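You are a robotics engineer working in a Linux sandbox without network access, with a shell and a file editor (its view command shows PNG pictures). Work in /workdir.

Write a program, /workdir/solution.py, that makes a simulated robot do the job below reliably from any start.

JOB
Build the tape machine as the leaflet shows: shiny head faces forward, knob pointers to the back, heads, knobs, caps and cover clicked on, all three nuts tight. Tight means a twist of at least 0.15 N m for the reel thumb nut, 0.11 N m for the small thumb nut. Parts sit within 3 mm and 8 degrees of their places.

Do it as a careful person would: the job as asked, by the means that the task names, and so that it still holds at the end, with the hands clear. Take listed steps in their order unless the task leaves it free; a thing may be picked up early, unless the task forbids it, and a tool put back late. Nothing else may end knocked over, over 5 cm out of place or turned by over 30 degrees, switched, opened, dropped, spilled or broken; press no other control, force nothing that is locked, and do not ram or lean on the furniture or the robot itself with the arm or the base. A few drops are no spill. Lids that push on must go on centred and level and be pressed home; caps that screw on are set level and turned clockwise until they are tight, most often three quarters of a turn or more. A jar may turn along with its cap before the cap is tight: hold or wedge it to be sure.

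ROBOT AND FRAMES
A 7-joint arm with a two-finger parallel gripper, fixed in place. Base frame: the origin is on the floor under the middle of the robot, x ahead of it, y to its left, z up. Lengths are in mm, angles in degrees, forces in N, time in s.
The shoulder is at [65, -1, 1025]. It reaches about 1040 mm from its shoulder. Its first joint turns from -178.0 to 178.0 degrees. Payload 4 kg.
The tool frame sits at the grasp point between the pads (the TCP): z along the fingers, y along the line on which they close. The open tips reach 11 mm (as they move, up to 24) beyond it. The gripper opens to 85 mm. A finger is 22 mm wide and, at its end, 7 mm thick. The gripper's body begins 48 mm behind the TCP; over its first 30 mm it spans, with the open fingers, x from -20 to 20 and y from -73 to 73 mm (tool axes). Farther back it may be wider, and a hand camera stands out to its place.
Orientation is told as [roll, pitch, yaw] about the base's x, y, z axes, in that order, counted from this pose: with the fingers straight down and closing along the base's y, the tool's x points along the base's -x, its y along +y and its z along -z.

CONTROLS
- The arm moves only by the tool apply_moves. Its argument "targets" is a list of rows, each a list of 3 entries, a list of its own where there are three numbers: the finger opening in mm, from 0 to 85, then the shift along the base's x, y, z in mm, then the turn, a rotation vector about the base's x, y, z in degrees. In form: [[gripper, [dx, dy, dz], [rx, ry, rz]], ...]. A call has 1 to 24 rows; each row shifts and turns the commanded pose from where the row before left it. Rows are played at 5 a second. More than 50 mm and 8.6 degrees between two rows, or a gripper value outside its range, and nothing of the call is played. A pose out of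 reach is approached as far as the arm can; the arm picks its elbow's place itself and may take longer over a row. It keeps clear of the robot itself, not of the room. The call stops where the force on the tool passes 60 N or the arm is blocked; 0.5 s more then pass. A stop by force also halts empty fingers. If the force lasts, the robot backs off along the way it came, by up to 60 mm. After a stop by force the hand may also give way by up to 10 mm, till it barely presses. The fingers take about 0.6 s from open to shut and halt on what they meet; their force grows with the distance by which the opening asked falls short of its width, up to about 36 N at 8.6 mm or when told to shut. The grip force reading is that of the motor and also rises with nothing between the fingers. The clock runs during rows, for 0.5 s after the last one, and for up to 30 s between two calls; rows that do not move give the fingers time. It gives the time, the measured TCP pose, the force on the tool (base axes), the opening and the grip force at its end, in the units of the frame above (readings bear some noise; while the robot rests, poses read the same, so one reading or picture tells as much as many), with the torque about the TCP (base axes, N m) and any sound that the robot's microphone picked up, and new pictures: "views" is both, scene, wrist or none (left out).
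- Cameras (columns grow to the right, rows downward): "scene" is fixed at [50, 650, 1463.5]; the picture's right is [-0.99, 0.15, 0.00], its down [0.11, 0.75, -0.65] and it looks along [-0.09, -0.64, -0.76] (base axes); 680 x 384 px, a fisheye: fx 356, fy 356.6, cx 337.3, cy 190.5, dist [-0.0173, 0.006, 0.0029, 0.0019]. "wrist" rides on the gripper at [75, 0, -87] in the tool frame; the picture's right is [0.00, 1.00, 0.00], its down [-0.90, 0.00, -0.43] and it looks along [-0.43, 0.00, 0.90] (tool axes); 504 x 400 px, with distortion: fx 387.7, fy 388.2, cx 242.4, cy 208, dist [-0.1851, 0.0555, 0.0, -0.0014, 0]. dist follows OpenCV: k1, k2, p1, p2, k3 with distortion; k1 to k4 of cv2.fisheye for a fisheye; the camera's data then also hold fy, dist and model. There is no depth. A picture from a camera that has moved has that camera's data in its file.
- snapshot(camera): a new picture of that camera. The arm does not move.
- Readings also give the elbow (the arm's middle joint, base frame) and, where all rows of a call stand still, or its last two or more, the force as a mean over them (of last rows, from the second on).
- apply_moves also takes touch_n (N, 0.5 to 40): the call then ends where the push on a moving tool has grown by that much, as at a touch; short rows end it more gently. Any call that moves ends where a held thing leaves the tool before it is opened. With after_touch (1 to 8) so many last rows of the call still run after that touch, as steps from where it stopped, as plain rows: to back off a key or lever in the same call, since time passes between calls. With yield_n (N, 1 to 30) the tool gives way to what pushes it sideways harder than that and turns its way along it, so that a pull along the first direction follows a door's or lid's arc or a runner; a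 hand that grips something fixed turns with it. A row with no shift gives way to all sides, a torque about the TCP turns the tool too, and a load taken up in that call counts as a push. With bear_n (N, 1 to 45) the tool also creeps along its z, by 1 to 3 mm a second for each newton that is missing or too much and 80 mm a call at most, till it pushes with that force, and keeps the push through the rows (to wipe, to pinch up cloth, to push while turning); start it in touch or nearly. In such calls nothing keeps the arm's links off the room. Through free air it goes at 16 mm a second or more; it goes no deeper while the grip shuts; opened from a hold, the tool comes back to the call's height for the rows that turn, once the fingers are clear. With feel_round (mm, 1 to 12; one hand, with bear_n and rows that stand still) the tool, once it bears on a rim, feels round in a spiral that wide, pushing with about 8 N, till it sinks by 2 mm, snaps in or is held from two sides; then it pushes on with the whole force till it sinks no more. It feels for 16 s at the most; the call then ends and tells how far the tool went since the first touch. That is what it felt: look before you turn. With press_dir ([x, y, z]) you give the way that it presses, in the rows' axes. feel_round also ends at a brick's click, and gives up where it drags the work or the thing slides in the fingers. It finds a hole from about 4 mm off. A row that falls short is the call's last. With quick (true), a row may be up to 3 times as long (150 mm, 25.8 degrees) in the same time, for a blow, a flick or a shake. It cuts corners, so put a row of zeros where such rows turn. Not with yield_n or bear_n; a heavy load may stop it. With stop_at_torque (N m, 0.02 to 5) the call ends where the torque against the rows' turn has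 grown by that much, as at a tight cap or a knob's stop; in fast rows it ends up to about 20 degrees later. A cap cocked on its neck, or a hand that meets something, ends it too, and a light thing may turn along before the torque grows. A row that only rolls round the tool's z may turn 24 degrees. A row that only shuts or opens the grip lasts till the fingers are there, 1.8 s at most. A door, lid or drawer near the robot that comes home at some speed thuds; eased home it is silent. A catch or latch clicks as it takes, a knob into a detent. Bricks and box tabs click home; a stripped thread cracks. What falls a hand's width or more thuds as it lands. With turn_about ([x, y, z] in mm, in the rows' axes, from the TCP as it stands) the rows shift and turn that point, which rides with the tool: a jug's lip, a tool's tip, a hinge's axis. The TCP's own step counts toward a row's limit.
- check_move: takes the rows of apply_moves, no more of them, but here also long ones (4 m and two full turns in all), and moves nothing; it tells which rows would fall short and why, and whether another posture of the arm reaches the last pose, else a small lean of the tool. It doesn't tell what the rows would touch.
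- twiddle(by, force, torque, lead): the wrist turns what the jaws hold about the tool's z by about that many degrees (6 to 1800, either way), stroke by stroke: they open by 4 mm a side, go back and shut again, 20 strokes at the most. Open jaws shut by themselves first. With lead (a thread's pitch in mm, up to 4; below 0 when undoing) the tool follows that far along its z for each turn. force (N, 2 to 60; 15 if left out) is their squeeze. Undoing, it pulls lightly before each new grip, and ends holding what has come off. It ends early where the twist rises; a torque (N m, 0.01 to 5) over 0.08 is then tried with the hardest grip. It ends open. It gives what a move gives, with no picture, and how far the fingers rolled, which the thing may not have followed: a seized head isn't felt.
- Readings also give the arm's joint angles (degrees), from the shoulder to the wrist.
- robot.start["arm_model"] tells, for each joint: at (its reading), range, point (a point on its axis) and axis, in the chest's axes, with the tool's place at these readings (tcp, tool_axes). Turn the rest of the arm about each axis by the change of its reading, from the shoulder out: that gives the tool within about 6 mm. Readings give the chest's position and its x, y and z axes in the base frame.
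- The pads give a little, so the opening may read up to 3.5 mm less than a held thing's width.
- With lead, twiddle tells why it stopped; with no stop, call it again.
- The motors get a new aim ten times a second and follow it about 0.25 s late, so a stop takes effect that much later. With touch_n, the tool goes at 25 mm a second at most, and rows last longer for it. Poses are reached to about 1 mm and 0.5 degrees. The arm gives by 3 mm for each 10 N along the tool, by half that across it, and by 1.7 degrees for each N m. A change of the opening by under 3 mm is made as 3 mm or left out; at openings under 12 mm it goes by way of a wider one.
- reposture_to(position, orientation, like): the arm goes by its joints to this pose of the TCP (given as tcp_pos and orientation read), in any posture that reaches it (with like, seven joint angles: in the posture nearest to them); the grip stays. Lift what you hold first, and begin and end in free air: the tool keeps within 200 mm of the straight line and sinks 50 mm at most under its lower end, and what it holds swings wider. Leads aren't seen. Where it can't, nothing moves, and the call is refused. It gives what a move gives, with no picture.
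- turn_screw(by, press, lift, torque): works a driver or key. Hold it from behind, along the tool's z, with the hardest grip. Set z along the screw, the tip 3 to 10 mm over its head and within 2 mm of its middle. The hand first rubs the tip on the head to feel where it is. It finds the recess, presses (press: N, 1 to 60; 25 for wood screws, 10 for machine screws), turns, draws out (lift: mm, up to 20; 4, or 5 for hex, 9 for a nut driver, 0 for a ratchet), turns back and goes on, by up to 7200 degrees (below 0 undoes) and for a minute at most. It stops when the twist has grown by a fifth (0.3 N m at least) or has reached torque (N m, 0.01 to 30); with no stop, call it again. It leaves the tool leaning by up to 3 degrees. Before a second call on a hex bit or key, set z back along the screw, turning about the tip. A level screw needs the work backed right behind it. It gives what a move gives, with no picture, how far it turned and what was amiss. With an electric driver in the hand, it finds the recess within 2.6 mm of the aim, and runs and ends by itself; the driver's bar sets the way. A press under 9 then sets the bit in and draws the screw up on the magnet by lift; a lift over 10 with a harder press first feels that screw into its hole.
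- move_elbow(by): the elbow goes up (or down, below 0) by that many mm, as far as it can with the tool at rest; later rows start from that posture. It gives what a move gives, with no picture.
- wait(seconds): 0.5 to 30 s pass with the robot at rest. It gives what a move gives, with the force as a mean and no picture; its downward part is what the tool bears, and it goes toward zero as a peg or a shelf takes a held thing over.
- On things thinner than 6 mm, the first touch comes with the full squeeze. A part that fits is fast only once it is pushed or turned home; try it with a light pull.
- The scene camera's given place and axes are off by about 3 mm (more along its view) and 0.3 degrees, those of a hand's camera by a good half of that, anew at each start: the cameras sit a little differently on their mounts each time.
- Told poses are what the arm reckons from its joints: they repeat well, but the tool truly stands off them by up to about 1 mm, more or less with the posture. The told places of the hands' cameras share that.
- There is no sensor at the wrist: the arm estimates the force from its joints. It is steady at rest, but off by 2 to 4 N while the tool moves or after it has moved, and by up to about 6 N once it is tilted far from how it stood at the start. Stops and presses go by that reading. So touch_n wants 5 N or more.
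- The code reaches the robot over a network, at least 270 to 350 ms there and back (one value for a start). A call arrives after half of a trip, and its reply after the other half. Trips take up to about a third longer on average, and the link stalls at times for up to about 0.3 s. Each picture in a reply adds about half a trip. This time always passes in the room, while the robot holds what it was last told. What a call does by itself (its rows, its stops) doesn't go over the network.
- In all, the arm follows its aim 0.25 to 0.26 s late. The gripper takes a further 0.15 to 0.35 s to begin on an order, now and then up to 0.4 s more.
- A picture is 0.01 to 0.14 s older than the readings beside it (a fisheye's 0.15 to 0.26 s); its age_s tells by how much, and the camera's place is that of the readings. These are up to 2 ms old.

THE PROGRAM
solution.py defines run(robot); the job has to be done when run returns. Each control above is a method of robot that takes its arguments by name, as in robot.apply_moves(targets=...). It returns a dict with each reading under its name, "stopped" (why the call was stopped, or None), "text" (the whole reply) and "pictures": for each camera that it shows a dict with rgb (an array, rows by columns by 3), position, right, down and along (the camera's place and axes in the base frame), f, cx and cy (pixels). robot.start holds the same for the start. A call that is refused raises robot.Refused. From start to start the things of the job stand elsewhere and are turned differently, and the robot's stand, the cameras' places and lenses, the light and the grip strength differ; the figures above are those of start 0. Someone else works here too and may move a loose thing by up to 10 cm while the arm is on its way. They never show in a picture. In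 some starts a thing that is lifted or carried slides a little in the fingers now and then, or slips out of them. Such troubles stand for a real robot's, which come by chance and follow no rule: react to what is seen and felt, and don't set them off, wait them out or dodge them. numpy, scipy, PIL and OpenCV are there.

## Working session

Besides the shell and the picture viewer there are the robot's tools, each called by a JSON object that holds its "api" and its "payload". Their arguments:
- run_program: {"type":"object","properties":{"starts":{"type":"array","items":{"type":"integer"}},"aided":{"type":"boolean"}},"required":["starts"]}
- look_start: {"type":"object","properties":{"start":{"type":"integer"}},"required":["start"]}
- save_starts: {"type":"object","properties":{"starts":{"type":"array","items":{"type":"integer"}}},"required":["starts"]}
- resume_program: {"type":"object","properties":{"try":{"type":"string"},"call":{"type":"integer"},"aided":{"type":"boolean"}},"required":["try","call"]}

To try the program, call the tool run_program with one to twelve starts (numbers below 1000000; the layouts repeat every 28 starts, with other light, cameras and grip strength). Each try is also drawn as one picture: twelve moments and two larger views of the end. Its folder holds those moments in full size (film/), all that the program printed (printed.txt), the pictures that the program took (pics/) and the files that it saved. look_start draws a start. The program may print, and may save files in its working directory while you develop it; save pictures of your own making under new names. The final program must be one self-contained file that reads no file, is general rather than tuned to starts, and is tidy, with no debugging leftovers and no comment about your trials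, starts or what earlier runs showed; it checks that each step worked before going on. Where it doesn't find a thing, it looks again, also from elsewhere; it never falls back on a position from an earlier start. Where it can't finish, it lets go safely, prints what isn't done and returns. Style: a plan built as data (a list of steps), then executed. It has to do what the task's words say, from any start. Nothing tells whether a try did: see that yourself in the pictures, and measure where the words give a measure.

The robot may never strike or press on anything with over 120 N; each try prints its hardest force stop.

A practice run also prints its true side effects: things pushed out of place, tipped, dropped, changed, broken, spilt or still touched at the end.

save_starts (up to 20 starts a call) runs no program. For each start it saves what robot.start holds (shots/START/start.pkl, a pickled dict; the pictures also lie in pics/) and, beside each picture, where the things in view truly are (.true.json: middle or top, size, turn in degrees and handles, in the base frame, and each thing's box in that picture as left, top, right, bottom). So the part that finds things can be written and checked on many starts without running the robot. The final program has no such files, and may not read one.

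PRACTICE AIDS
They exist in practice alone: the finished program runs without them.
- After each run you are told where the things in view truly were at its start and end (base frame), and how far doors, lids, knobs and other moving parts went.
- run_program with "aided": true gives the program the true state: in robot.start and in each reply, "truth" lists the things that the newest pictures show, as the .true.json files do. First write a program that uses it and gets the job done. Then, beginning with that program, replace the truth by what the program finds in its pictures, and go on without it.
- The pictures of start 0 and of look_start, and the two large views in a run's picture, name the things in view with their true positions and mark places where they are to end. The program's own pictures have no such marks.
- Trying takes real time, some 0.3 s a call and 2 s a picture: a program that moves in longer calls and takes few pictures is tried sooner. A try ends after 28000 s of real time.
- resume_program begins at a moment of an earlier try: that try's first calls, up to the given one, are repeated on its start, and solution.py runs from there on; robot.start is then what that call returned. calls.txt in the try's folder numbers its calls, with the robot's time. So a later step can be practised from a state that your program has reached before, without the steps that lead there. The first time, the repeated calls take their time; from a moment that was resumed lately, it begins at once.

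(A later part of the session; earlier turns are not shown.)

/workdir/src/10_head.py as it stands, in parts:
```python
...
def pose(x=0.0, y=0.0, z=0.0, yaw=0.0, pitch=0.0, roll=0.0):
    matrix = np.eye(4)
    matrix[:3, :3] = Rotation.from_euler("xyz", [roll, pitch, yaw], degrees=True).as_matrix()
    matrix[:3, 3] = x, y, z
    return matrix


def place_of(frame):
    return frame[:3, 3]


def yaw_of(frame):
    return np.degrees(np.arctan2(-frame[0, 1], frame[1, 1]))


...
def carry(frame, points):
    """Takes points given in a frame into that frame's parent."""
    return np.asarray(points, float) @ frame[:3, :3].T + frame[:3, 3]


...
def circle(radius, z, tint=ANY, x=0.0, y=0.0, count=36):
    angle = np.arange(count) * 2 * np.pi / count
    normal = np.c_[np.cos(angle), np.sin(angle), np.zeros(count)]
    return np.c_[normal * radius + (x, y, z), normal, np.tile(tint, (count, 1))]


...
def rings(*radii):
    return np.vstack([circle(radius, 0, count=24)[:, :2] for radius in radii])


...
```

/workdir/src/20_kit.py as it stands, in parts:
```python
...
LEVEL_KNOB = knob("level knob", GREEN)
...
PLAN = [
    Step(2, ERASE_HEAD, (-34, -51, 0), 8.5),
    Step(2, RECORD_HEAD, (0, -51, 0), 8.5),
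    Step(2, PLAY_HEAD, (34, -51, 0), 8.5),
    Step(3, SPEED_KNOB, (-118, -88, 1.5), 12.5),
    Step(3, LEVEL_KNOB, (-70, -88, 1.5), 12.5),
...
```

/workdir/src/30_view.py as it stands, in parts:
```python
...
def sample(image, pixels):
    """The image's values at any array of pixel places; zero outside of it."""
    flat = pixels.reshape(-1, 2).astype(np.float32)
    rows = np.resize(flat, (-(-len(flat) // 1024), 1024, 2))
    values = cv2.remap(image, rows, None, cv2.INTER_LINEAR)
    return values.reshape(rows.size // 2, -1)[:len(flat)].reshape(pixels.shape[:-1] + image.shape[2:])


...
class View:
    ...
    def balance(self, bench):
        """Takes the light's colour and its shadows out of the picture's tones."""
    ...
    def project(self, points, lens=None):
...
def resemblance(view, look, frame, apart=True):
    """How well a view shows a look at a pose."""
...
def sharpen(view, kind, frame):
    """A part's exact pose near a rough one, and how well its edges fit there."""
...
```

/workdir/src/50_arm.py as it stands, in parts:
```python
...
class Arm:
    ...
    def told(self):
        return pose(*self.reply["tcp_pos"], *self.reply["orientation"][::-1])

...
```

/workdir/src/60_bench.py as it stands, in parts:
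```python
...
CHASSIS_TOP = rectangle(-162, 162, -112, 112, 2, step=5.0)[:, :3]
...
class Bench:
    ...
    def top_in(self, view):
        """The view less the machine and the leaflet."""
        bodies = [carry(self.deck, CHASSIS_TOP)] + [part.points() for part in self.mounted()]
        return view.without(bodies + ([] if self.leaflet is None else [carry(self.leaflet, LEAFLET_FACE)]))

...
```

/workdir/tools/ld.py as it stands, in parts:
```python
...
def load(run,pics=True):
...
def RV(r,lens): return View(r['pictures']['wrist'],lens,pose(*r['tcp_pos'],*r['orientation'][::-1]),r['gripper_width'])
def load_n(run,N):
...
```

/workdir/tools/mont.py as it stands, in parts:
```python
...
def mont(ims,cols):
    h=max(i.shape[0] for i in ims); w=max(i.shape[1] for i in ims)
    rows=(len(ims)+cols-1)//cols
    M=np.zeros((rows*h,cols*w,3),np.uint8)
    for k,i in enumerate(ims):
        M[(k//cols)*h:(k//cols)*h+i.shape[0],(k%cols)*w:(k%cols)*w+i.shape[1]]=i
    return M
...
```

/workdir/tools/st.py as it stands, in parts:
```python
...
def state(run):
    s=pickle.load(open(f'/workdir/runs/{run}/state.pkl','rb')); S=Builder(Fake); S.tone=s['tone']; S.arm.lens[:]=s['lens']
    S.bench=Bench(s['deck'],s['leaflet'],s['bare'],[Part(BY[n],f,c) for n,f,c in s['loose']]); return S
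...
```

```bash
cd /workdir; cat tools/nt.sh tools/seg.sh; cat dev/rec.py dev/e11.py; cat tools/ld.py
```

```text
#!/bin/bash
# notes of a run, one line per step
grep '^##' /workdir/runs/$1/calls.log | sed 's/## //' | tr '\n' ';' | sed 's/step /\n/g; s/  */ /g; s/\[ /[/g; s/ \]/]/g' | grep -E "${2:-.}" | sed "s/ 0\.\]/]/g; s/ -0\.\]/]/g" | cut -c1-${3:-420}; echo
#!/bin/bash
# seg.sh RUN from to : compact calls
awk -v a=$2 -v b=$3 '/^[0-9]/{n=$1} n>=a&&n<=b' /workdir/runs/$1/calls.log | sed 's/stopped in row [0-9]*: the force on the tool changed by as much.*/TOUCH/; s/d: \[0,0,0\],//; s/ mv / /; s/; the commanded pose.*//' | cut -c1-${4:-215}

# ---- dev only
import pickle, time, os, traceback
np.set_printoptions(suppress=True,precision=2,linewidth=200)
class Rec:
    def __init__(s,robot,verbose=False):
        s.r=robot; s.start=robot.start; s.Refused=robot.Refused; s.n=0; s.truth={}; s.verbose=verbose
        s.f=open('calls.log','w'); s.p=open('replies.pkl','wb'); s.keep('start',{},robot.start)
    def keep(s,name,kw,r):
        for t in r.get('truth',[]) or []: s.truth[(t['name'],tuple(t['centre']))]=t
        q=dict(r); q['pictures']={k:{**v,'rgb':cv2.imencode('.jpg',np.ascontiguousarray(v['rgb']),[1,97,cv2.IMWRITE_JPEG_SAMPLING_FACTOR,cv2.IMWRITE_JPEG_SAMPLING_FACTOR_444])[1]} for k,v in (r.get('pictures') or {}).items() if k=='wrist'}
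        pickle.dump((s.n,name,kw,q),s.p); s.p.flush()
        k={a:b for a,b in kw.items() if a not in('targets','views')}
        if 'targets' in kw: k['d']=np.round(np.sum([t[1] for t in kw['targets']],0),1).tolist(); k['g']=round(kw['targets'][-1][0],1); k['n']=len(kw['targets'])
        known=('t:','tcp_pos','orientation','force:','mean force','torque:','gripper_width','finger_force','joint angles','elbow','chest','joints allow','pictures','stops so far')
        ex=' | '.join(l for l in r.get('text','').split('\n') if l and not l.startswith(known))
        line=f"{s.n} t{r.get('t')} {name.replace('apply_moves','mv')} {k} -> {r.get('tcp_pos')} {r.get('orientation')} F{r.get('force')} w{r.get('gripper_width')} ff{r.get('finger_force')} {'PIC ' if q['pictures'] else ''}{ex}".replace("'",'').replace(', ',',')
        s.f.write(line+'\n'); s.f.flush()
        if s.verbose: print(line)
    def note(s,*a): s.f.write('## '+' '.join(map(str,a))+'\n'); s.f.flush()
    def __getattr__(s,name):
        def f(**kw):
            r=getattr(s.r,name)(**kw); s.n+=1; s.keep(name,kw,r); return r
        return f
def save_state(S,rb,name='state.pkl'):
    B=S.bench
    pickle.dump(dict(lens=S.arm.lens,tone=S.tone,deck=B.deck,leaflet=B.leaflet,bare=B.bare,loose=[(p.kind.name,p.frame,p.score) for p in B.loose],built=len(B.built),call=rb.n,truth=list(rb.truth.values())),open(name,'wb'))

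# ---- dev runner: start numbers >= 500000 drop parts on purpose
real_run=run
def run(robot):
    st=int(os.getcwd().split('start')[-1].split('_')[0]); rb=Rec(robot); rng=np.random.default_rng(st); me=[]
    def note(s,*a):
        if not me: me.append(s)
        if isinstance(a[0],Step):
            s.dropped=False
            if not s.bench.built: save_state(s,rb)
            pickle.dump((s.arm.lens,s.tone,s.bench,PLAN.index(a[0])),open(f'bench{rb.n}.pkl','wb')) if False else None
        if a[0]=='TROUBLE' and str(a[1])!='DROPPED' and 'not stand on' not in str(a[1]): print(len(s.bench.built),rb.n,str(a[1])[4:44],end='; ')
        if a[0]=='examined':
            k=PLAN[len(s.bench.built)].kind; c=[t for t in s.arm.reply.get('truth') or [] if t['name']==k.name]
            if c: t=min(c,key=lambda t:length(np.array(t['centre'])-a[1])); a=(*a,'TRUE',(np.array(t['centre'])-a[1]).round(1),t.get('tilt'))
        rb.note(*[round(float(x),2) if isinstance(x,(float,np.floating)) else x for x in a])
    Builder.note=note
    if st>=500000:
        bring=Builder.bring
        def dropping(s,step):
            if s.dropped or rng.random()>DROP: return bring(s,step)
            s.dropped=True; A=s.arm; move=A.move
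            def cut(*poses,**kw):
                del A.move
                rows=A.rows(poses,48.); k=int(rng.uniform(0.2,1)*len(rows)); w=min(85.,A.width+12)
                spin=rng.normal(0,3.,3)*(1,1,0)*(rng.random()<.6)
                rows=rows[:k]+[[w,r[1],np.clip(np.array(r[2])*.5+spin,-4.9,4.9).tolist()] for r in (rows+A.still(2))[k:k+2]]
                for f in range(0,len(rows),24): A.call('apply_moves',targets=rows[f:f+24],views='none')
                A.opening=w; A.unload(); raise Trouble('DROPPED')
            A.move=cut
            try: return bring(s,step)
            finally: A.__dict__.pop('move',None)
        Builder.bring=dropping
    real_run(rb)
    if me: me[0].arm.move(me[0].arm.hand,look=True)
    print('cpu',round(time.process_time()),'calls',rb.n)
DROP=.45
import pickle,glob,sys,os
os.environ.setdefault('OMP_NUM_THREADS','1')
exec(''.join(open(f).read() for f in sorted(glob.glob('/workdir/src/*.py'))))
sys.path.insert(0,'/workdir/tools'); from mont import mont
np.set_printoptions(suppress=True,precision=2,linewidth=200)
def load(run,pics=True):
    f=open(f'/workdir/runs/{run}/replies.pkl','rb'); o=[]
    while True:
        try: n,name,kw,r=pickle.load(f)
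        except Exception: return o
        if pics:
            for p in r['pictures'].values(): p['rgb']=cv2.imdecode(p['rgb'],1)
        if 'tcp_pos' not in r: r={**o[-1][3],'pictures':r['pictures'],'truth':r.get('truth')}
        o.append((n,name,kw,r))
def crop(v,outline,frame,size=230,half=None,draw=True):
    u=v.project(carry(frame,outline[:,:3])); c=(u.max(0)+u.min(0))/2; h=half or (u.max(0)-u.min(0)).max()*.8
    s=size/2/h; M=np.array([[s,0,size/2-s*c[0]],[0,s,size/2-s*c[1]]])
    im=cv2.warpAffine(np.ascontiguousarray(v.told['rgb'][...,::-1]),M,(size,size),flags=cv2.INTER_CUBIC)
    im=(255*(im/255.)**.7).astype(np.uint8)
    if draw:
        for p in (u-c)*s+size/2: cv2.circle(im,tuple((p*16).astype(int).tolist()),12,(0,255,0),-1,cv2.LINE_AA,4)
    return im
def RV(r,lens): return View(r['pictures']['wrist'],lens,pose(*r['tcp_pos'],*r['orientation'][::-1]),r['gripper_width'])
def load_n(run,N):
    f=open(f'/workdir/runs/{run}/replies.pkl','rb'); o=[]
    for _ in range(N):
        try: n,name,kw,r=pickle.load(f)
        except Exception: break
        for p in r['pictures'].values(): p['rgb']=cv2.imdecode(p['rgb'],1)
        if 'tcp_pos' not in r: r={**o[-1][3],'pictures':r['pictures'],'truth':r.get('truth')}
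        o.append((n,name,kw,r))
    return o
```

```bash
cd /workdir; tools/nt.sh 024_start504031 'level' 900 | head -30
```

```text
3, level knob;hover level knob [201.15 369.55 740.] False 0.17 True 0.0;hover level knob [201.31 369.45 740.] False 0.3 True 0.0;hover level knob [201.25 369.48 740.] False 0.29 True 0.0;hover level knob [201.47 369.77 740.] False 0.29 True 0.0;hover level knob [201.41 369.62 740.] False 0.31 True 0.0;hover level knob [201.15 369.65 740.] False 0.3 True 0.0;hover level knob [201.38 369.73 740.] False 0.29 True 0.0;hover level knob [201.45 369.84 740.] False 0.29 True 0.0;hover level knob [201.38 369.8 740.] False 0.29 True 0.0;hover level knob [201.37 369.64 740.] False 0.28 True 0.0;hover level knob [201.08 369.75 740.] False 0.3 True 0.0;hover level knob [201.21 369.69 740.] False 0.29 True 0.0;hover level knob [201.15 370.02 740.] False 0.31 True 0.0;hover level knob [201.2 369.79 740.] False 0.28 True 0.0;TROUBLE the level knob could not be taken up;hover level knob [201.13 369.92 74
```

```bash
cd /workdir; n=$(grep -n 'step 3, level' runs/024_start504031/calls.log | cut -d: -f1); sed -n "$n,+12p" runs/024_start504031/calls.log | cut -c1-220; ls -la runs/024_start504031 | head -20; cat tools/mont.py
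```

```text
## step 3, level knob
275 t979.4 mv {d: [4.7,-112.3,-51.6],g: 30.0,n: 8} -> [200.5,370.0,825.9] [-0.2,0.1,-148.5] F[-2.0,-0.2,0.3] w30.0 ff0.0 PIC 
## hover level knob [201.15 369.55 740.  ] False 0.17 True 0.0
276 t982.3 mv {d: [6.1,16.0,114.9],g: 30.0,n: 9} -> [206.7,386.3,941.6] [0.2,12.1,-111.5] F[-0.2,0.3,0.1] w30.0 ff0.2 PIC 
277 t985.2 mv {d: [-0.0,0.0,158.4],g: 30.0,n: 4} -> [206.5,386.2,1100.0] [-0.4,0.0,-111.2] F[-3.1,-0.2,-2.3] w30.0 ff0.1 
278 t989.8 reposture_to {position: [202.7001256690921,373.6799086571625,1100.0],orientation: [0,0,np.float64(-110.90075528527592)],like: [np.float64(69.09924471472407),15,0,80,0,85,0]} -> [202.8,373.9,1100.1] [0.2,-0.2,-
279 t992.5 mv {d: [-2.1,-3.8,-273.4],g: 30.0,n: 9} -> [200.7,369.7,826.5] [-0.1,0.3,-145.6] F[-2.3,0.4,1.1] w30.0 ff0.1 PIC 
## hover level knob [201.31 369.45 740.  ] False 0.3 True 0.0
280 t995.4 mv {d: [6.1,16.2,114.3],g: 30.0,n: 9} -> [206.4,386.0,940.8] [-0.1,11.8,-110.9] F[-2.2,0.8,0.9] w30.0 ff0.1 PIC 
281 t999.3 mv {d: [-5.7,-15.9,-114.1],g: 30.0,n: 9} -> [201.1,369.7,826.5] [0.2,0.1,-145.4] F[0.5,-1.8,-0.9] w30.0 ff0.0 PIC 
## hover level knob [201.25 369.48 740.  ] False 0.29 True 0.0
282 t1002.3 mv {d: [5.6,16.2,114.3],g: 30.0,n: 9} -> [206.9,385.7,941.2] [-0.1,12.1,-111.0] F[-0.8,-0.6,-0.4] w30.0 ff0.0 PIC 
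283 t1006.2 mv {d: [-6.0,-15.3,-114.5],g: 30.0,n: 9} -> [201.0,369.7,826.5] [-0.2,-0.2,-144.8] F[-1.6,-1.0,1.4] w30.0 ff0.1 PIC 
total 45488
drwxr-xr-x  4 agent agent     4096 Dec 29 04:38 .
drwxr-xr-x 86 agent agent     4096 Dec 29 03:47 ..
-rw-r--r--  1 agent agent   103749 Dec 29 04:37 calls.log
-rw-r--r--  1 agent agent    16339 Jan  1  1970 calls.txt
drwxr-xr-x  2 agent agent     4096 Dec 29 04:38 film
-rw-r--r--  1 agent agent  1148975 Jan  1  1970 film.png
drwxr-xr-x  2 agent agent    36864 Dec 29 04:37 pics
-rw-r--r--  1 agent agent      987 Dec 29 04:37 printed.txt
-rw-r--r--  1 agent agent 45101925 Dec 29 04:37 replies.pkl
-rw-r--r--  1 agent agent    99015 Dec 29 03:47 solution.py
-rw-r--r--  1 agent agent    32511 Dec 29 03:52 state.pkl
import pickle,numpy as np,cv2,sys
def mont(ims,cols):
    h=max(i.shape[0] for i in ims); w=max(i.shape[1] for i in ims)
    rows=(len(ims)+cols-1)//cols
    M=np.zeros((rows*h,cols*w,3),np.uint8)
    for k,i in enumerate(ims):
        M[(k//cols)*h:(k//cols)*h+i.shape[0],(k%cols)*w:(k%cols)*w+i.shape[1]]=i
    return M
if __name__=='__main__':
    out=sys.argv[1]; cols=int(sys.argv[2]); sc=float(sys.argv[3])
    ims=[]
    for f in sys.argv[4:]:
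        i=cv2.imread(f); i=cv2.resize(i,None,fx=sc,fy=sc,interpolation=cv2.INTER_AREA if sc<1 else cv2.INTER_CUBIC)
        cv2.putText(i,'/'.join(f.split('/')[-3::2])[-28:],(3,12),0,0.4,(0,255,255),1)
        ims.append(i)
    cv2.imwrite(out,mont(ims,cols))
```

```bash
cd /workdir; cat > /tmp/a.py <<'E'
exec(open('/workdir/tools/ld.py').read())
run='024_start504031'
o=load_n(run,283); S=pickle.load(open(f'/workdir/runs/{run}/state.pkl','rb'))
B=Bench(S['deck'],S['leaflet'],S['bare']); B.built=PLAN[:4]
ims=[]
for n in (275,276,279):
    r=o[n][3]; v=RV(r,S['lens']).balance(S['tone']); top=B.top_in(v)
    f=pose(201.2,369.5,740,0); fr,e=sharpen(top,LEVEL_KNOB,f)
    print(n,place_of(fr),yaw_of(fr),e,resemblance(top,LEVEL_KNOB.look,fr,False),resemblance(v,LEVEL_KNOB.look,fr,False), sharpen(v,LEVEL_KNOB,f)[1])
    im=v.told['rgb'][...,::-1].copy(); im[top.clear<1]=im[top.clear<1]//2+np.uint8([60,0,60])
    for p in v.project(carry(fr,LEVEL_KNOB.outline[:,:3])): cv2.circle(im,tuple(int(x) for x in p),0,(0,0,255))
    ims.append(im)
print([ (t['name'],t['centre']) for t in r['truth'] if 'knob' in t['name']])
cv2.imwrite('/workdir/v/a.png',mont(ims,3))
E
python3 /tmp/a.py
```

```text
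275 [201.24 369.64 740.  ] 43.11647877993427 0.6863006245653883 0.083358996 0.083358996 0.6863006245653883
276 [201.32 369.42 740.  ] 44.042554716992036 0.6167595709050347 0.65841043 0.65841043 0.6167595709050347
279 [201.27 369.85 740.  ] 43.05994058628625 0.660178931543605 0.08001525 0.08001525 0.660178931543605
[('speed knob', [196.0, 482.0, 809.0]), ('level knob', [201.0, 370.0, 749.0])]
```

View /workdir/v/a.png

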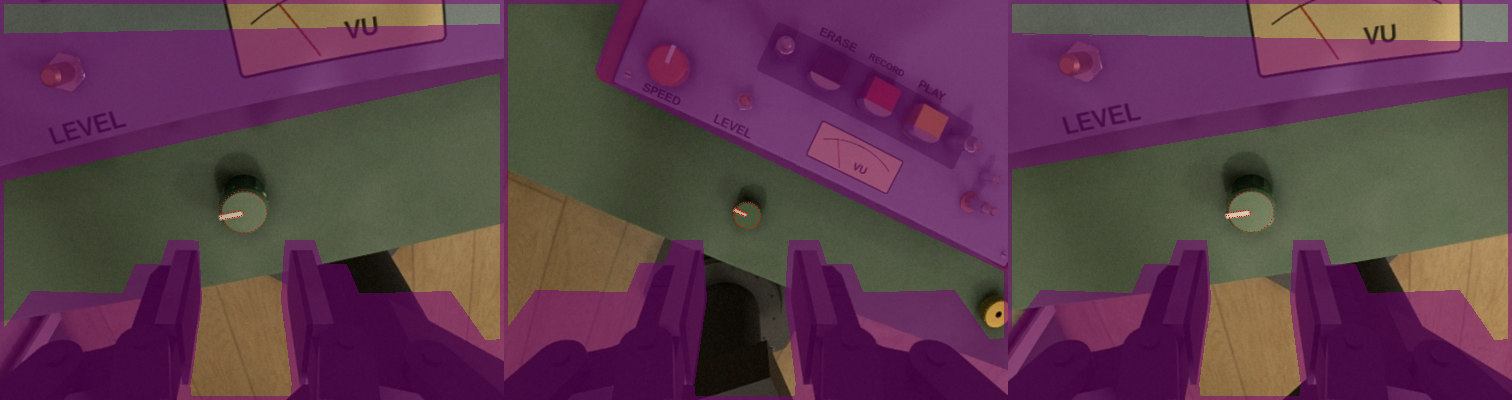

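```bash
cd /workdir; cat > /tmp/a.py <<'E'
exec(open('/workdir/tools/ld.py').read())
run='024_start504031'
o=load_n(run,283); S=pickle.load(open(f'/workdir/runs/{run}/state.pkl','rb'))
for n in (275,276,279):
    r=o[n][3]; v=RV(r,S['lens']).balance(S['tone'])
    f=pose(201.2,369.5,740,0)
    P=carry(f,np.c_[rings(5,7.5),np.full(48,18)])
    print(np.median(sample(v.tone,v.project(P)),0), S['tone'])
E
python3 /tmp/a.py; for s in 27 37; do echo "== $s"; tools/nt.sh 024_start5040$s 'playback' 1500; done
```

```text
[0.02 0.02 0.04] [-0.11 -0.31  4.33]
[-0.06 -0.06  0.06] [-0.11 -0.31  4.33]
[0.02 0.02 0.04] [-0.11 -0.31  4.33]
== 27
2, playback head;hover playback head [372.93 666.68 740.] True 0.51 False 6.0;low playback head [-0.36 0.36] 0.58;closed 18.0 18;put down [71.13 647.96 767.3] 210.1 6.0 0.0;hover playback head [69.22 651.95 740.] True 0.55 True 0.0;low playback head [-0.02 -0.08] 0.69;closed 18.8 19;gauge [-0.19 0.5] 0.15 0.64;TROUBLE DROPPED;guesses [];guesses [([512.0, 208.0, 755.0], np.float64(0.97))];examined [508.45 207.61 752.56] 60.82 0.0;guesses [([409.0, 418.0, 811.0], np.float64(0.41))];examined [409.43 419.7 810.86] 68.05 -0.19;TROUBLE the playback head is nowhere to be seen;TROUBLE no playback head is to be seen standing on the bench;guesses [];guesses [];guesses [([202.0, 410.0, 811.0], np.float64(0.41)), ([161.0, 433.0, 840.0], np.float64(0.29)), ([172.0, 451.0, 811.0], np.float64(0.2))];examined [206.47 416.77 811.22] 69.59 -0.28;examined [161.56 446.01 755.33] 80.22 -0.35;examined [171.76 463.41 812.94] 121.71 -0.32;TROUBLE the playback head is nowhere to be seen;TROUBLE no playback head is to be seen standing on the bench;guesses [];guesses [];guesses [([405.0, 394.0, 835.0], np.float64(0.2))];examined [410.74 413.46 810.56] 72.36 -0.25;TROUBLE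 the playback head is nowhere to be seen;TROUBLE no playback head is to be seen standing on the bench;guesses [];guesses [];guesses [([164.0, 433.0, 835.0], np.float64(0.27)), ([385.0, 332.0, 810.0], np.float64(0.26)), ([172.0, 451.0, 811.0], np.float64(0.22))];examined [151.27 443.41 754.18] 106.43 -0.34;examined [385.58 330.84 811.12]

== 37
2, playback head;hover playback head [361.63 319.21 740.] True 0.47 True 0.0;low playback head [0.29 -0.1] 0.65;closed 19.4 19;gauge [0.02 0.01] 1.08 0.68;TROUBLE DROPPED;guesses [([541.0, 11.0, 809.0], np.float64(0.65)), ([613.0, 344.0, 811.0], np.float64(0.56)), ([594.0, 339.0, 830.0], np.float64(0.48))];examined [543.31 16.39 753.1] 117.37 -0.4;examined [596.51 352.74 751.02] 6.38 -0.26 TRUE [-444.5 -295.7 -696.] 90;examined [586.8 352.1 810.83] 81.56 -0.3;guesses [([299.0, 363.0, 750.0], np.float64(0.45))];examined [295.29 374.4 750.2] 86.84 -0.34 TRUE [-143.3 -317.4 -695.2] 90;guesses [([548.0, 263.0, 811.0], np.float64(0.25)), ([600.0, 309.0, 810.0], np.float64(0.2)), ([553.0, 116.0, 812.0], np.float64(0.19))];examined [549.68 266.8 811.08] 110.25 -0.21;examined [614.62 326.82 811.98] 110.93 -0.49 TRUE [-462.6 -269.8 -757.] 90;examined [556. 116.39 811.64] 69.55 -0.2;TROUBLE the playback head is nowhere to be seen;TROUBLE no playback head is to be seen standing on the bench;guesses [([302.0, 349.0, 755.0], np.float64(0.47)), ([605.0, 339.0, 849.0], np.float64(0.34)), ([414.0, 310.0, 814.0], np.float64(0.26))];examined [294.57 347.09 752.3] 71.39 -0.49 TRUE [-142.6 -290.1 -697.3] 90;examined [604.85 345.38 810.78] 85.85 -0.34 TRUE [-452.8 -288.4 -755.8] 90;examined [410.66 313. 812.26] 115.87 -0.37;guesses [([301.0, 350.0, 754.0], np.float64(0.56)), ([302.0, 331.0, 756.0], np.float64(0.44))];examined [298.93 352.9 752.81] 113.68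 -0.37 TRUE [-146.9 -295.9 -697.8] 90;exami
```

```bash
cd /workdir; for s in 27 37 28; do echo "== $s"; f=runs/024_start5040$s/calls.log; grep -n -B3 -A1 'DROPPED' $f | tail -5 | cut -c1-330; done; python3 - <<'E'
exec(open('/workdir/tools/ld.py').read())
ims=[]
for s in (27,37,28):
    S=pickle.load(open(f'/workdir/runs/024_start5040{s}/state.pkl','rb'))
    im=np.repeat((S['bare']*120)[...,None],3,2).astype(np.uint8); im=cv2.resize(im,None,fx=4,fy=4,interpolation=cv2.INTER_NEAREST)
    px=lambda p:(int((p[1]+805)*.4),int((p[0]+805)*.4))
    for p in carry(S['deck'],CHASSIS_TOP): cv2.circle(im,px(p),1,(255,255,0))
    for n,f,sc in S['loose']: cv2.circle(im,px(f[:3,3]),4,(0,255,255)); 
    cv2.circle(im,px((60,0)),10,(0,0,255))
    for p in {27:[(69,652)],37:[(361,319)],28:[]}[s]: cv2.circle(im,px(p),6,(0,0,255))
    ims.append(im[200:,100:])
cv2.imwrite('/workdir/v/a.png',mont(ims,3))
E
```

```text
== 27
333-## gauge [-0.19  0.5  -0.  ] 0.15 0.64
334-252 t997.3 mv {d: [0.0,0.0,36.0],g: 0.0,n: 3} -> [70.8,649.6,802.8] [0.0,0.3,-150.8] F[-0.4,-1.0,-0.5] w18.8 ff41.4 
335-253 t1000.8 mv {d: [242.6,-274.8,70.1],g: 30.8,n: 13} -> [314.9,374.2,872.9] [4.7,4.9,139.5] F[-1.0,0.6,1.0] w30.8 ff0.0 
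336:## TROUBLE DROPPED
337-254 t1002.3 mv {d: [1.2,1.4,22.0],g: 30.8,n: 3} -> [315.3,376.7,894.5] [4.7,4.9,139.7] F[0.0,-1.6,-1.4] w30.8 ff0.1 heard: thud
== 37
174-## gauge [0.02 0.01 0.  ] 1.08 0.68
175-127 t393.0 mv {d: [0.0,0.0,36.0],g: 0.0,n: 3} -> [363.1,316.1,801.2] [0.3,0.3,3.4] F[-0.5,0.4,-1.9] w19.4 ff35.0 
176-128 t396.2 mv {d: [75.6,-119.9,93.8],g: 31.4,n: 12} -> [438.4,196.0,895.6] [0.0,0.3,-56.6] F[-1.4,1.5,-1.1] w31.5 ff0.0 
177:## TROUBLE DROPPED
178-129 t398.0 mv {d: [-26.7,20.3,80.9],g: 85.0,n: 5} -> [411.8,215.9,976.3] [0.1,4.7,-33.4] F[-0.5,0.4,-1.5] w85.1 ff0.1 PIC heard: thud
== 28
569-## gauge [ 0.02 -0.2   0.  ] 0.0 0.81
570-405 t1237.7 mv {d: [0.0,0.0,36.0],g: 0.0,n: 3} -> [633.9,299.8,804.8] [-0.1,-0.1,-130.1] F[-0.9,-1.2,-1.1] w22.1 ff40.0 
571-406 t1240.8 mv {d: [-284.7,-55.7,91.2],g: 34.1,n: 10} -> [348.5,243.4,895.7] [-1.7,2.3,-134.2] F[0.1,-0.4,-0.1] w34.0 ff0.1 heard: thud
572:## TROUBLE DROPPED
573-407 t1245.0 mv {d: [-32.5,12.1,80.8],g: 85.0,n: 17} -> [315.6,256.2,976.3] [0.2,4.6,-18.4] F[-0.6,0.2,-0.2] w85.2 ff0.1 PIC heard: thud,thud
```

View /workdir/v/a.png

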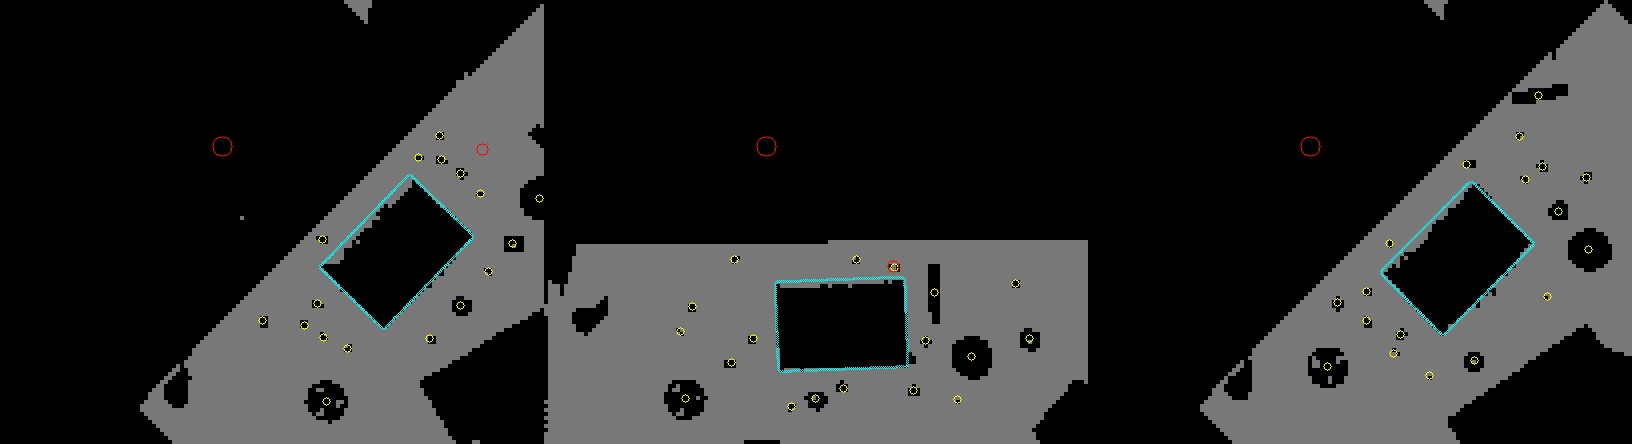

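```bash
cd /workdir; tools/nt.sh 024_start504028 'small' 2500; echo; tools/nt.sh 024_start504029 'playback' 1200;  echo; tools/nt.sh 024_start504033 'cover' 1800
```

```text
5, small thumb nut;hover small thumb nut [634.6 299.84 740.] True 0.55 True 0.0;low small thumb nut [-0.06 -0.06] 0.82;closed 22.1 22.2;gauge [0.02 -0.2] 0.0 0.81;TROUBLE DROPPED;guesses [([378.0, 59.0, 751.0], np.float64(0.42)), ([423.0, 348.0, 807.0], np.float64(0.3)), ([270.0, 349.0, 809.0], np.float64(0.27))];examined [389.72 38.05 750.92] 85.4 -0.09;examined [427.46 347.83 810.51] 99.3 -0.06;examined [279.36 354.79 812.55] 13.26 0.0;guesses [([33.0, 402.0, 751.0], np.float64(0.56)), ([332.0, 104.0, 751.0], np.float64(0.41)), ([272.0, 349.0, 809.0], np.float64(0.4))];examined [18.91 393.04 751.25] 76.43 -0.23;examined [340.03 93.32 751.52] 72.18 -0.12;examined [278.88 354.57 812.04] 11.92 0.0;guesses [([286.0, 317.0, 809.0], np.float64(0.58)), ([316.0, 449.0, 809.0], np.float64(0.56)), ([358.0, 198.0, 809.0], np.float64(0.56))];examined [292.49 323.7 810.78] 62.32 0.27;examined [317.92 454.59 810.66] 98.08 -0.05;examined [364.79 207.34 808.51] 60.08 0.02;rescue False 185.69 0.0 False;TROUBLE the small thumb nut does not stand on the bench;guesses [([316.0, 522.0, 809.0], np.float64(0.5)), ([273.0, 348.0, 811.0], np.float64(0.3)), ([304.0, 302.0, 810.0], np.float64(0.27))];examined [316.75 545.5 810.11] 79.75 -0.07;examined [277.86 354.07 811.1] 5.81 0.0;examined [295.16 298.78 809.1] 89.88 0.17;guesses [([176.0, 402.0, 810.0], np.float64(0.54)), ([273.0, 349.0, 809.0], np.float64(0.48)), ([295.0, 323.0, 810.0], np.float64(0.41))];examined [166.56 403.86 809.23] 77.13 0.09;examined [279.52 355.25 813.45] 10.19 0.0;examined [295.03 320.41 810.4] 62.06 0.17;guesses [([267.0, 291.0, 809.0], np.float64(0.74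)), ([322.0, 452.0, 811.0], np.float64(0.36)), ([426.0, 349.0, 808.0], np.float64(0.27))];examined [280.57 282.89 809.18] 81.18 0.15;examined [320.69 451.52 809.13] 82.64 -0.07;TROUBLE the small thumb nut is nowhere to be seen;TROUBLE no small thumb nut is to be seen standing on the bench;guesses [([290.0, 319.0, 810.0], np.float64(0.42)), ([179.0, 404.0, 810.0], np.float64(0.4)), ([271.0, 348.0, 810.0], np.float64(0.37))];examined [292.57 309.53 808.99] 93.97 0.16;examined [178.01 401.39 807.99] 53.24 0.01;examined [279.17 354.86 812.38] 11.87 0.0;guesses [([24.0, 409.0, 751.0], np.float64(0.74)), ([270.0, 347.0, 809.0], np.float64(0.53)), ([293.0, 317.0, 810.0], np.float64(0.39))];examined [35.98 391.56 751.1] 90.66 -0.15;examined [279.54 352.63 809.05] 89.38 0.0;examined [292.95 323.35 810.89] 62.21 0.26;guesses [([233.0, 427.0, 819.0], np.float64(1.25


2, playback head;hover playback head [182. 603.59 740.] True 0.46 True 0.0;low playback head [-0.24 0.14] 0.55;closed 18.8 19;gauge [-0.03 0.02] 0.03 0.59;TROUBLE DROPPED;guesses [([348.0, 576.0, 751.0], np.float64(1.51))];examined [346.92 575.66 750.45] 178.46 1.66 TRUE [0.1 -1.7 -0.4] 180;TROUBLE there is no room to grip the playback head;guesses [([347.0, 576.0, 750.0], np.float64(1.81)), ([164.0, 494.0, 757.0], np.float64(1.12)), ([377.0, 465.0, 808.0], np.float64(0.19))];examined [346.82 575.51 750.05] 179.72 1.8 TRUE [0.2 -1.5] 180;TROUBLE there is no room to grip the playback head;guesses [([347.0, 576.0, 750.0], np.float64(1.78)), ([481.0, 507.0, 811.0], np.float64(0.24))];examined [346.83 575.58 750.06] 179.66 1.8 TRUE [0.2 -1.6 -0.1] 180;TROUBLE there is no room to grip the playback head;guesses [([346.0, 577.0, 752.0], np.float64(1.41))];examined [346.92 575.76 750.23] 178.74 1.76 TRUE [0.1 -1.8 -0.2] 180;TROUBLE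 there is no room to grip the playback head;guesses [([347.0, 576.0, 750.0], np.float64(1.83)), ([158.0, 490.0, 755.0], np.float64(1.17))];examined [347.02 575.66 750.03] 179.82 1.71 TRUE [-0. -1.7] 180;TROUBLE there is no room to grip the playback head;guesses [


6, head cover;hover head cover [351.39 415.61 740.] True 0.76 True 0.0;low head cover [-0.02 0.37] 0.82;closed 28.1 28;gauge [0.45 0.1] 0.01 0.81;TROUBLE DROPPED;guesses [];guesses [([372.0, -66.0, 816.0], np.float64(0.16))];examined [365.78 -35.54 806.74] 171.89 -0.05;guesses [([719.0, 193.0, 757.0], np.float64(0.81)), ([628.0, -383.0, 810.0], np.float64(0.42)), ([356.0, -42.0, 806.0], np.float64(0.36))];examined [721.2 151.7 766.68] 99.17 0.86 TRUE [-284.2 60.3 -21.7] 0;examined [614.4 -382.23 750.07] 175.89 -0.0;rescue False 127.38 15.0 False;TROUBLE the head cover does not stand on the bench;guesses [([721.0, 191.0, 759.0], np.float64(0.7))];examined [720.95 143.77 769.3] 102.49 1.02 TRUE [-284. 68.2 -24.3] 0;rescue False 227.45 15.0 False;TROUBLE the head cover does not stand on the bench;guesses [([723.0, 184.0, 755.0], np.float64(0.8))];examined [723.64 156.21 756.28] 84.32 0.89 TRUE [-286.6 55.8 -11.3] 0;guesses [];guesses [([718.0, 186.0, 758.0], np.float64(1.06)), ([627.0, -364.0, 804.0], np.float64(0.32)), ([358.0, -76.0, 806.0], np.float64(0.28))];examined [724.22 153.06 756.43] 97.26 0.67 TRUE [-287.2 58.9 -11.4] 0;rescue False 227.31 45.0 False;TROUBLE the head cover does not stand on the bench;guesses [([722.0, 180.0, 760.0], np.float64(0.75))];examined [724.15 173.89 758.22] 100.56 0.77 TRUE [-287.1 38.1 -13.2] 0;guesses [];guesses [([720.0, 182.0, 755.0], np.float64(1.04)), ([349.0, -60.0, 817.0], np.float64(0.33)), ([625.0, -395.0, 811.0], np.float64(0.28))];examined [722.01 191.34 757.22] 104.85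 0.71 TRUE [-285. 20.7 -12.2] 0;rescue False 225.47 30.0 False;TROUBLE the head cover does not stand on the bench;guesses [([720.0, 192.0, 758.0], np.float64(0.76))];examined [722.17 154.01 762.16] 98.74 0.89 TRUE [-285.2 58. -17.2] 0;guesses [];guesses [([602.
```

```bash
cd /workdir; tools/nt.sh 024_start504030 'guide|cap|platter' 1700
```

```text
4, left guide roller;hover guide roller [553.57 127.1 740.] True 0.46 True 0.0;low small thumb nut [-0.05 -0.05] 0.83;TROUBLE it is not the guide roller;hover guide roller [149.25 681.85 740.] True 0.57 True 0.0;low guide roller [0.09 -0.12] 0.72;closed 23.1 23.0;gauge [-0.16 -0.13] 0.0 0.65;TROUBLE DROPPED;guesses [([181.0, 479.0, 807.0], np.float64(1.8)), ([377.0, 540.0, 811.0], np.float64(0.74)), ([-19.0, 624.0, 754.0], np.float64(0.63))];examined [181.24 479.1 807.09] 0.44 1.47 TRUE [-0.2 -2.1 -0.1] 180;rescue True 234.68 0.0 False;closed 23.1 23.0;put down [100.35 609.76 765.91] 240.03 0.0 0.0;hover guide roller [100.58 610.71 740.] True 0.48 True 0.0;low guide roller [-0.02 -0.01] 0.49;closed 23.1 23.0;gauge [0.18 0.57] 0.0 0.47;gauge [0.85 -0.89] 0.0 0.52;deck [-0.26 -0.14] 99 0.66;at [-0.09 0.34 7.17] 0.2;at [0.33 0.49 0.17] 0.71;result [-0.68 1.04] 0.0 0.48;
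4, right guide roller;hover guide roller [348.37 219.55 740.] True 0.58 True 0.0;low guide roller [0. -0.02] 0.71;closed 22.4 23.0;gauge [-0.25 -0.16] 0.0 0.68;gauge [0.8 0.03] 0.0 0.61;deck [0.54 -0.16] 62 0.6;at [0.11 0.27 0.17] 0.2;result [0.43 0.44] 0.0 0.54;
5, left roller cap;hover roller cap [558.01 428.15 740.] True 0.31 True 0.0;hover roller cap [558.18 428.1 740.] True 0.38 True 0.0;low roller cap [0.2 -0.22] 0.66;closed 18.2 18;gauge [-0.01 0.07] 0.0 0.56;TROUBLE DROPPED;guesses [([267.0, 570.0, 807.0], np.float64(0.84)), ([382.0, 450.0, 806.0], np.float64(0.19)), ([281.0, 387.0, 808.0], np.float64(0.19))];examined [267.45 570.05 806.91] 91.73 0.78 TRUE [-0.5 -2.1 0.1] 90;guesses [([267.0, 571.0, 806.0], np.float64(0.84))];examined [267.25 569.77 806.98] 90.35 0.78 TRUE [-0.3 -1.8] 90;guesses [([268.0, 571.0, 809.0], np.float64(1.26)), ([134.0, 498.0, 807.0], np.float64(0.43)), ([276.0, 446.0, 807.0], np.float64(0.32))];examined [267.26 569.89 806.81] 92.9 0.77 TRUE [-0.3 -1.9 0.2] 90;rescue True 115.54 50.0 False;closed 17.2 18;put down [123.23 652.06 766.33] 268.52 40.35 0.0;TROUBLE the roller cap does not stand on the bench;guesses [([141.0, 650.0, 746.0], np.float64(1.35)), ([160.0, 532.0, 845.0], np.float64(0.28)), ([206.0, 575.0, 807.0], np.float64(0.17))];examined [141.38 649.44 746.03] 0.17 1.09 TRUE [-0.4 -1.4] 0;hover roller cap [141.59 649.34 740.] True 0.21 True 0.0;low roller cap [1.41 0.06] 0.45;closed 17.5 18;gauge [-0.64 0.34] 0.0 0.46;gauge [0.5 -0.2] 0.0 0.56;deck [-0.5 -0.17] 67 0.68;at [0.29 -0.65 -0.53] 0.14;in grip True [-0.19 -0.68 -0.53];touch -0.34;press -0.44 True;result [-0.12 -0.06] 0.0 0.46;
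5, right roller cap;hover roller cap [321.68 780.29 740.] True 0.29 False 24.0;low roller cap [0.18 -0.4] 0.49;closed 18.2 18;put down [142.64 643.78 768.08] 210.3 24.0 0.0;hover roller cap [140.76 650.49 740.] True 0.29 True 0.0;low roller cap [0.19 0.04] 0.58;closed 17.5 18;gauge [0.17 0.11] 0.0 0.47;TROUBLE DROPPED;guesses [([356.0, 382.0, 805.0], np.float64(1.03))];examined [355.66 382.18 804.] 0.0 0.81 TRUE [0.3 -2.2] 0;guesses [([355.0, 383.0, 805.0], np.float64(1.25))];examined [355.77 381.73 804.] 0.0 0.81 TRUE [0.2 -1.7] 0;guesses [([356.0, 382.0, 805.0], np.float64(1.12)), ([460.0, 420.0, 807.0], np.float64(0.31))];examined [355.5 381.51 804.] 0.0 0.76 TRUE [0.5 -1.5] 0;rescue True 243.77 0.0 False;closed 17.5 18;put down [449.99 280.1 766.1] 239.99 0.0 0.0;hover roller cap [449.96 279.65 740.] True 0.29 True 0.0;low roller cap [0.51 0.08] 0.62;closed 17.5 18;gauge [-0.3 0.] 0.0 0.57;gauge [0.3 0.12] 0.0 0.68;deck [0.28 -0.2] 97 0.68;at [-0.38 -0.04 0.37] 0.32;in grip True [0.1 0.05 -0.63];touch -0.44;press -0.44 True;result [0.13 0.41] 0.0 0.59;
7, left reel platter;hover reel platter [543.1 508.16 740.] True 0.54 True 0.0;low reel platter [-0.06 0.01] 0.74;closed 56.1 56;gauge [0.08 0.39] 0.0 0.73;TROUBLE DROPPED;guesses [([365.0, 553.0, 803.0], np.float64(1.68)), ([545.0, 358.0, 763.0], np.float64(0.73)), ([161.0, 396.0, 757.0], np.float64(0.33))];examined [365.01 552.51 803.03] 0.05 1.63 TRUE [-1. -2.5] 0;rescue True 231.27 0.0 False;closed 54.5 56;put down [109.74 650.18 762.07] 239.98 0.0 0.0;hover reel platter [110.36 649.98 740.] True 0.51 True 0.0;low reel platter [0.09 -0.32] 0.72;closed 54.1 56;gauge [-0.36 0.3] 0.0 0.68;gauge [-1.45 0.02 -0.01] 0.0 0.45;deck [-0.01 0.03] 69 0.62;TROUBLE the part slipped out of the fingers;guesses [([277.0, 556.0, 805.0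], np.float64(1.68)), ([303.0, 424.0, 826.0], np.float64(0.66)), ([432.0, 424.0, 824.0], np.float64(0.36))];examined [277.29 555.79 804.37] 1.45 1.7 TRUE [-0.3 -1.8 0.6] 0;rescue True 125.52 0.0 False;closed 56.1 56;put down [110.11 650.05 761.33] 120.01 0.0 0.0;hover reel platter [109.89 650.43 740.] True 0.59 True 0.0;low reel platter [0.23 -0.26] 0.77;closed 56.1 56;gauge [-0. 0.21] 0.0 0.71;gauge [-0.11 -0.24] 0.0 0.81;deck [-0.88 0.96] 75 0.16;TROUBLE the chassis is not where it was;put down [419.97 220.01 761.6] 30.0 0.0 0.0;guesses [([421.0, 222.0, 745.0], np.float64(1.6)), ([396.0, 358.0, 826.0], np.float64(0.46)), ([454.0, 70.0, 765.0], np.float64(0.24))];examined [421.59 221.91 745.] 0.01 1.56 TRUE [-0.6 -1.9] 0;hover reel platter [421.71 221.73 740.] True 0.55 True 0.0;TROUBLE something is in the way of the fingers;hover reel platter [421.57 221.6 740.] True 0.51 True 0.0;TROUBLE something is in the way of the fingers;hover reel platter [421.83
```

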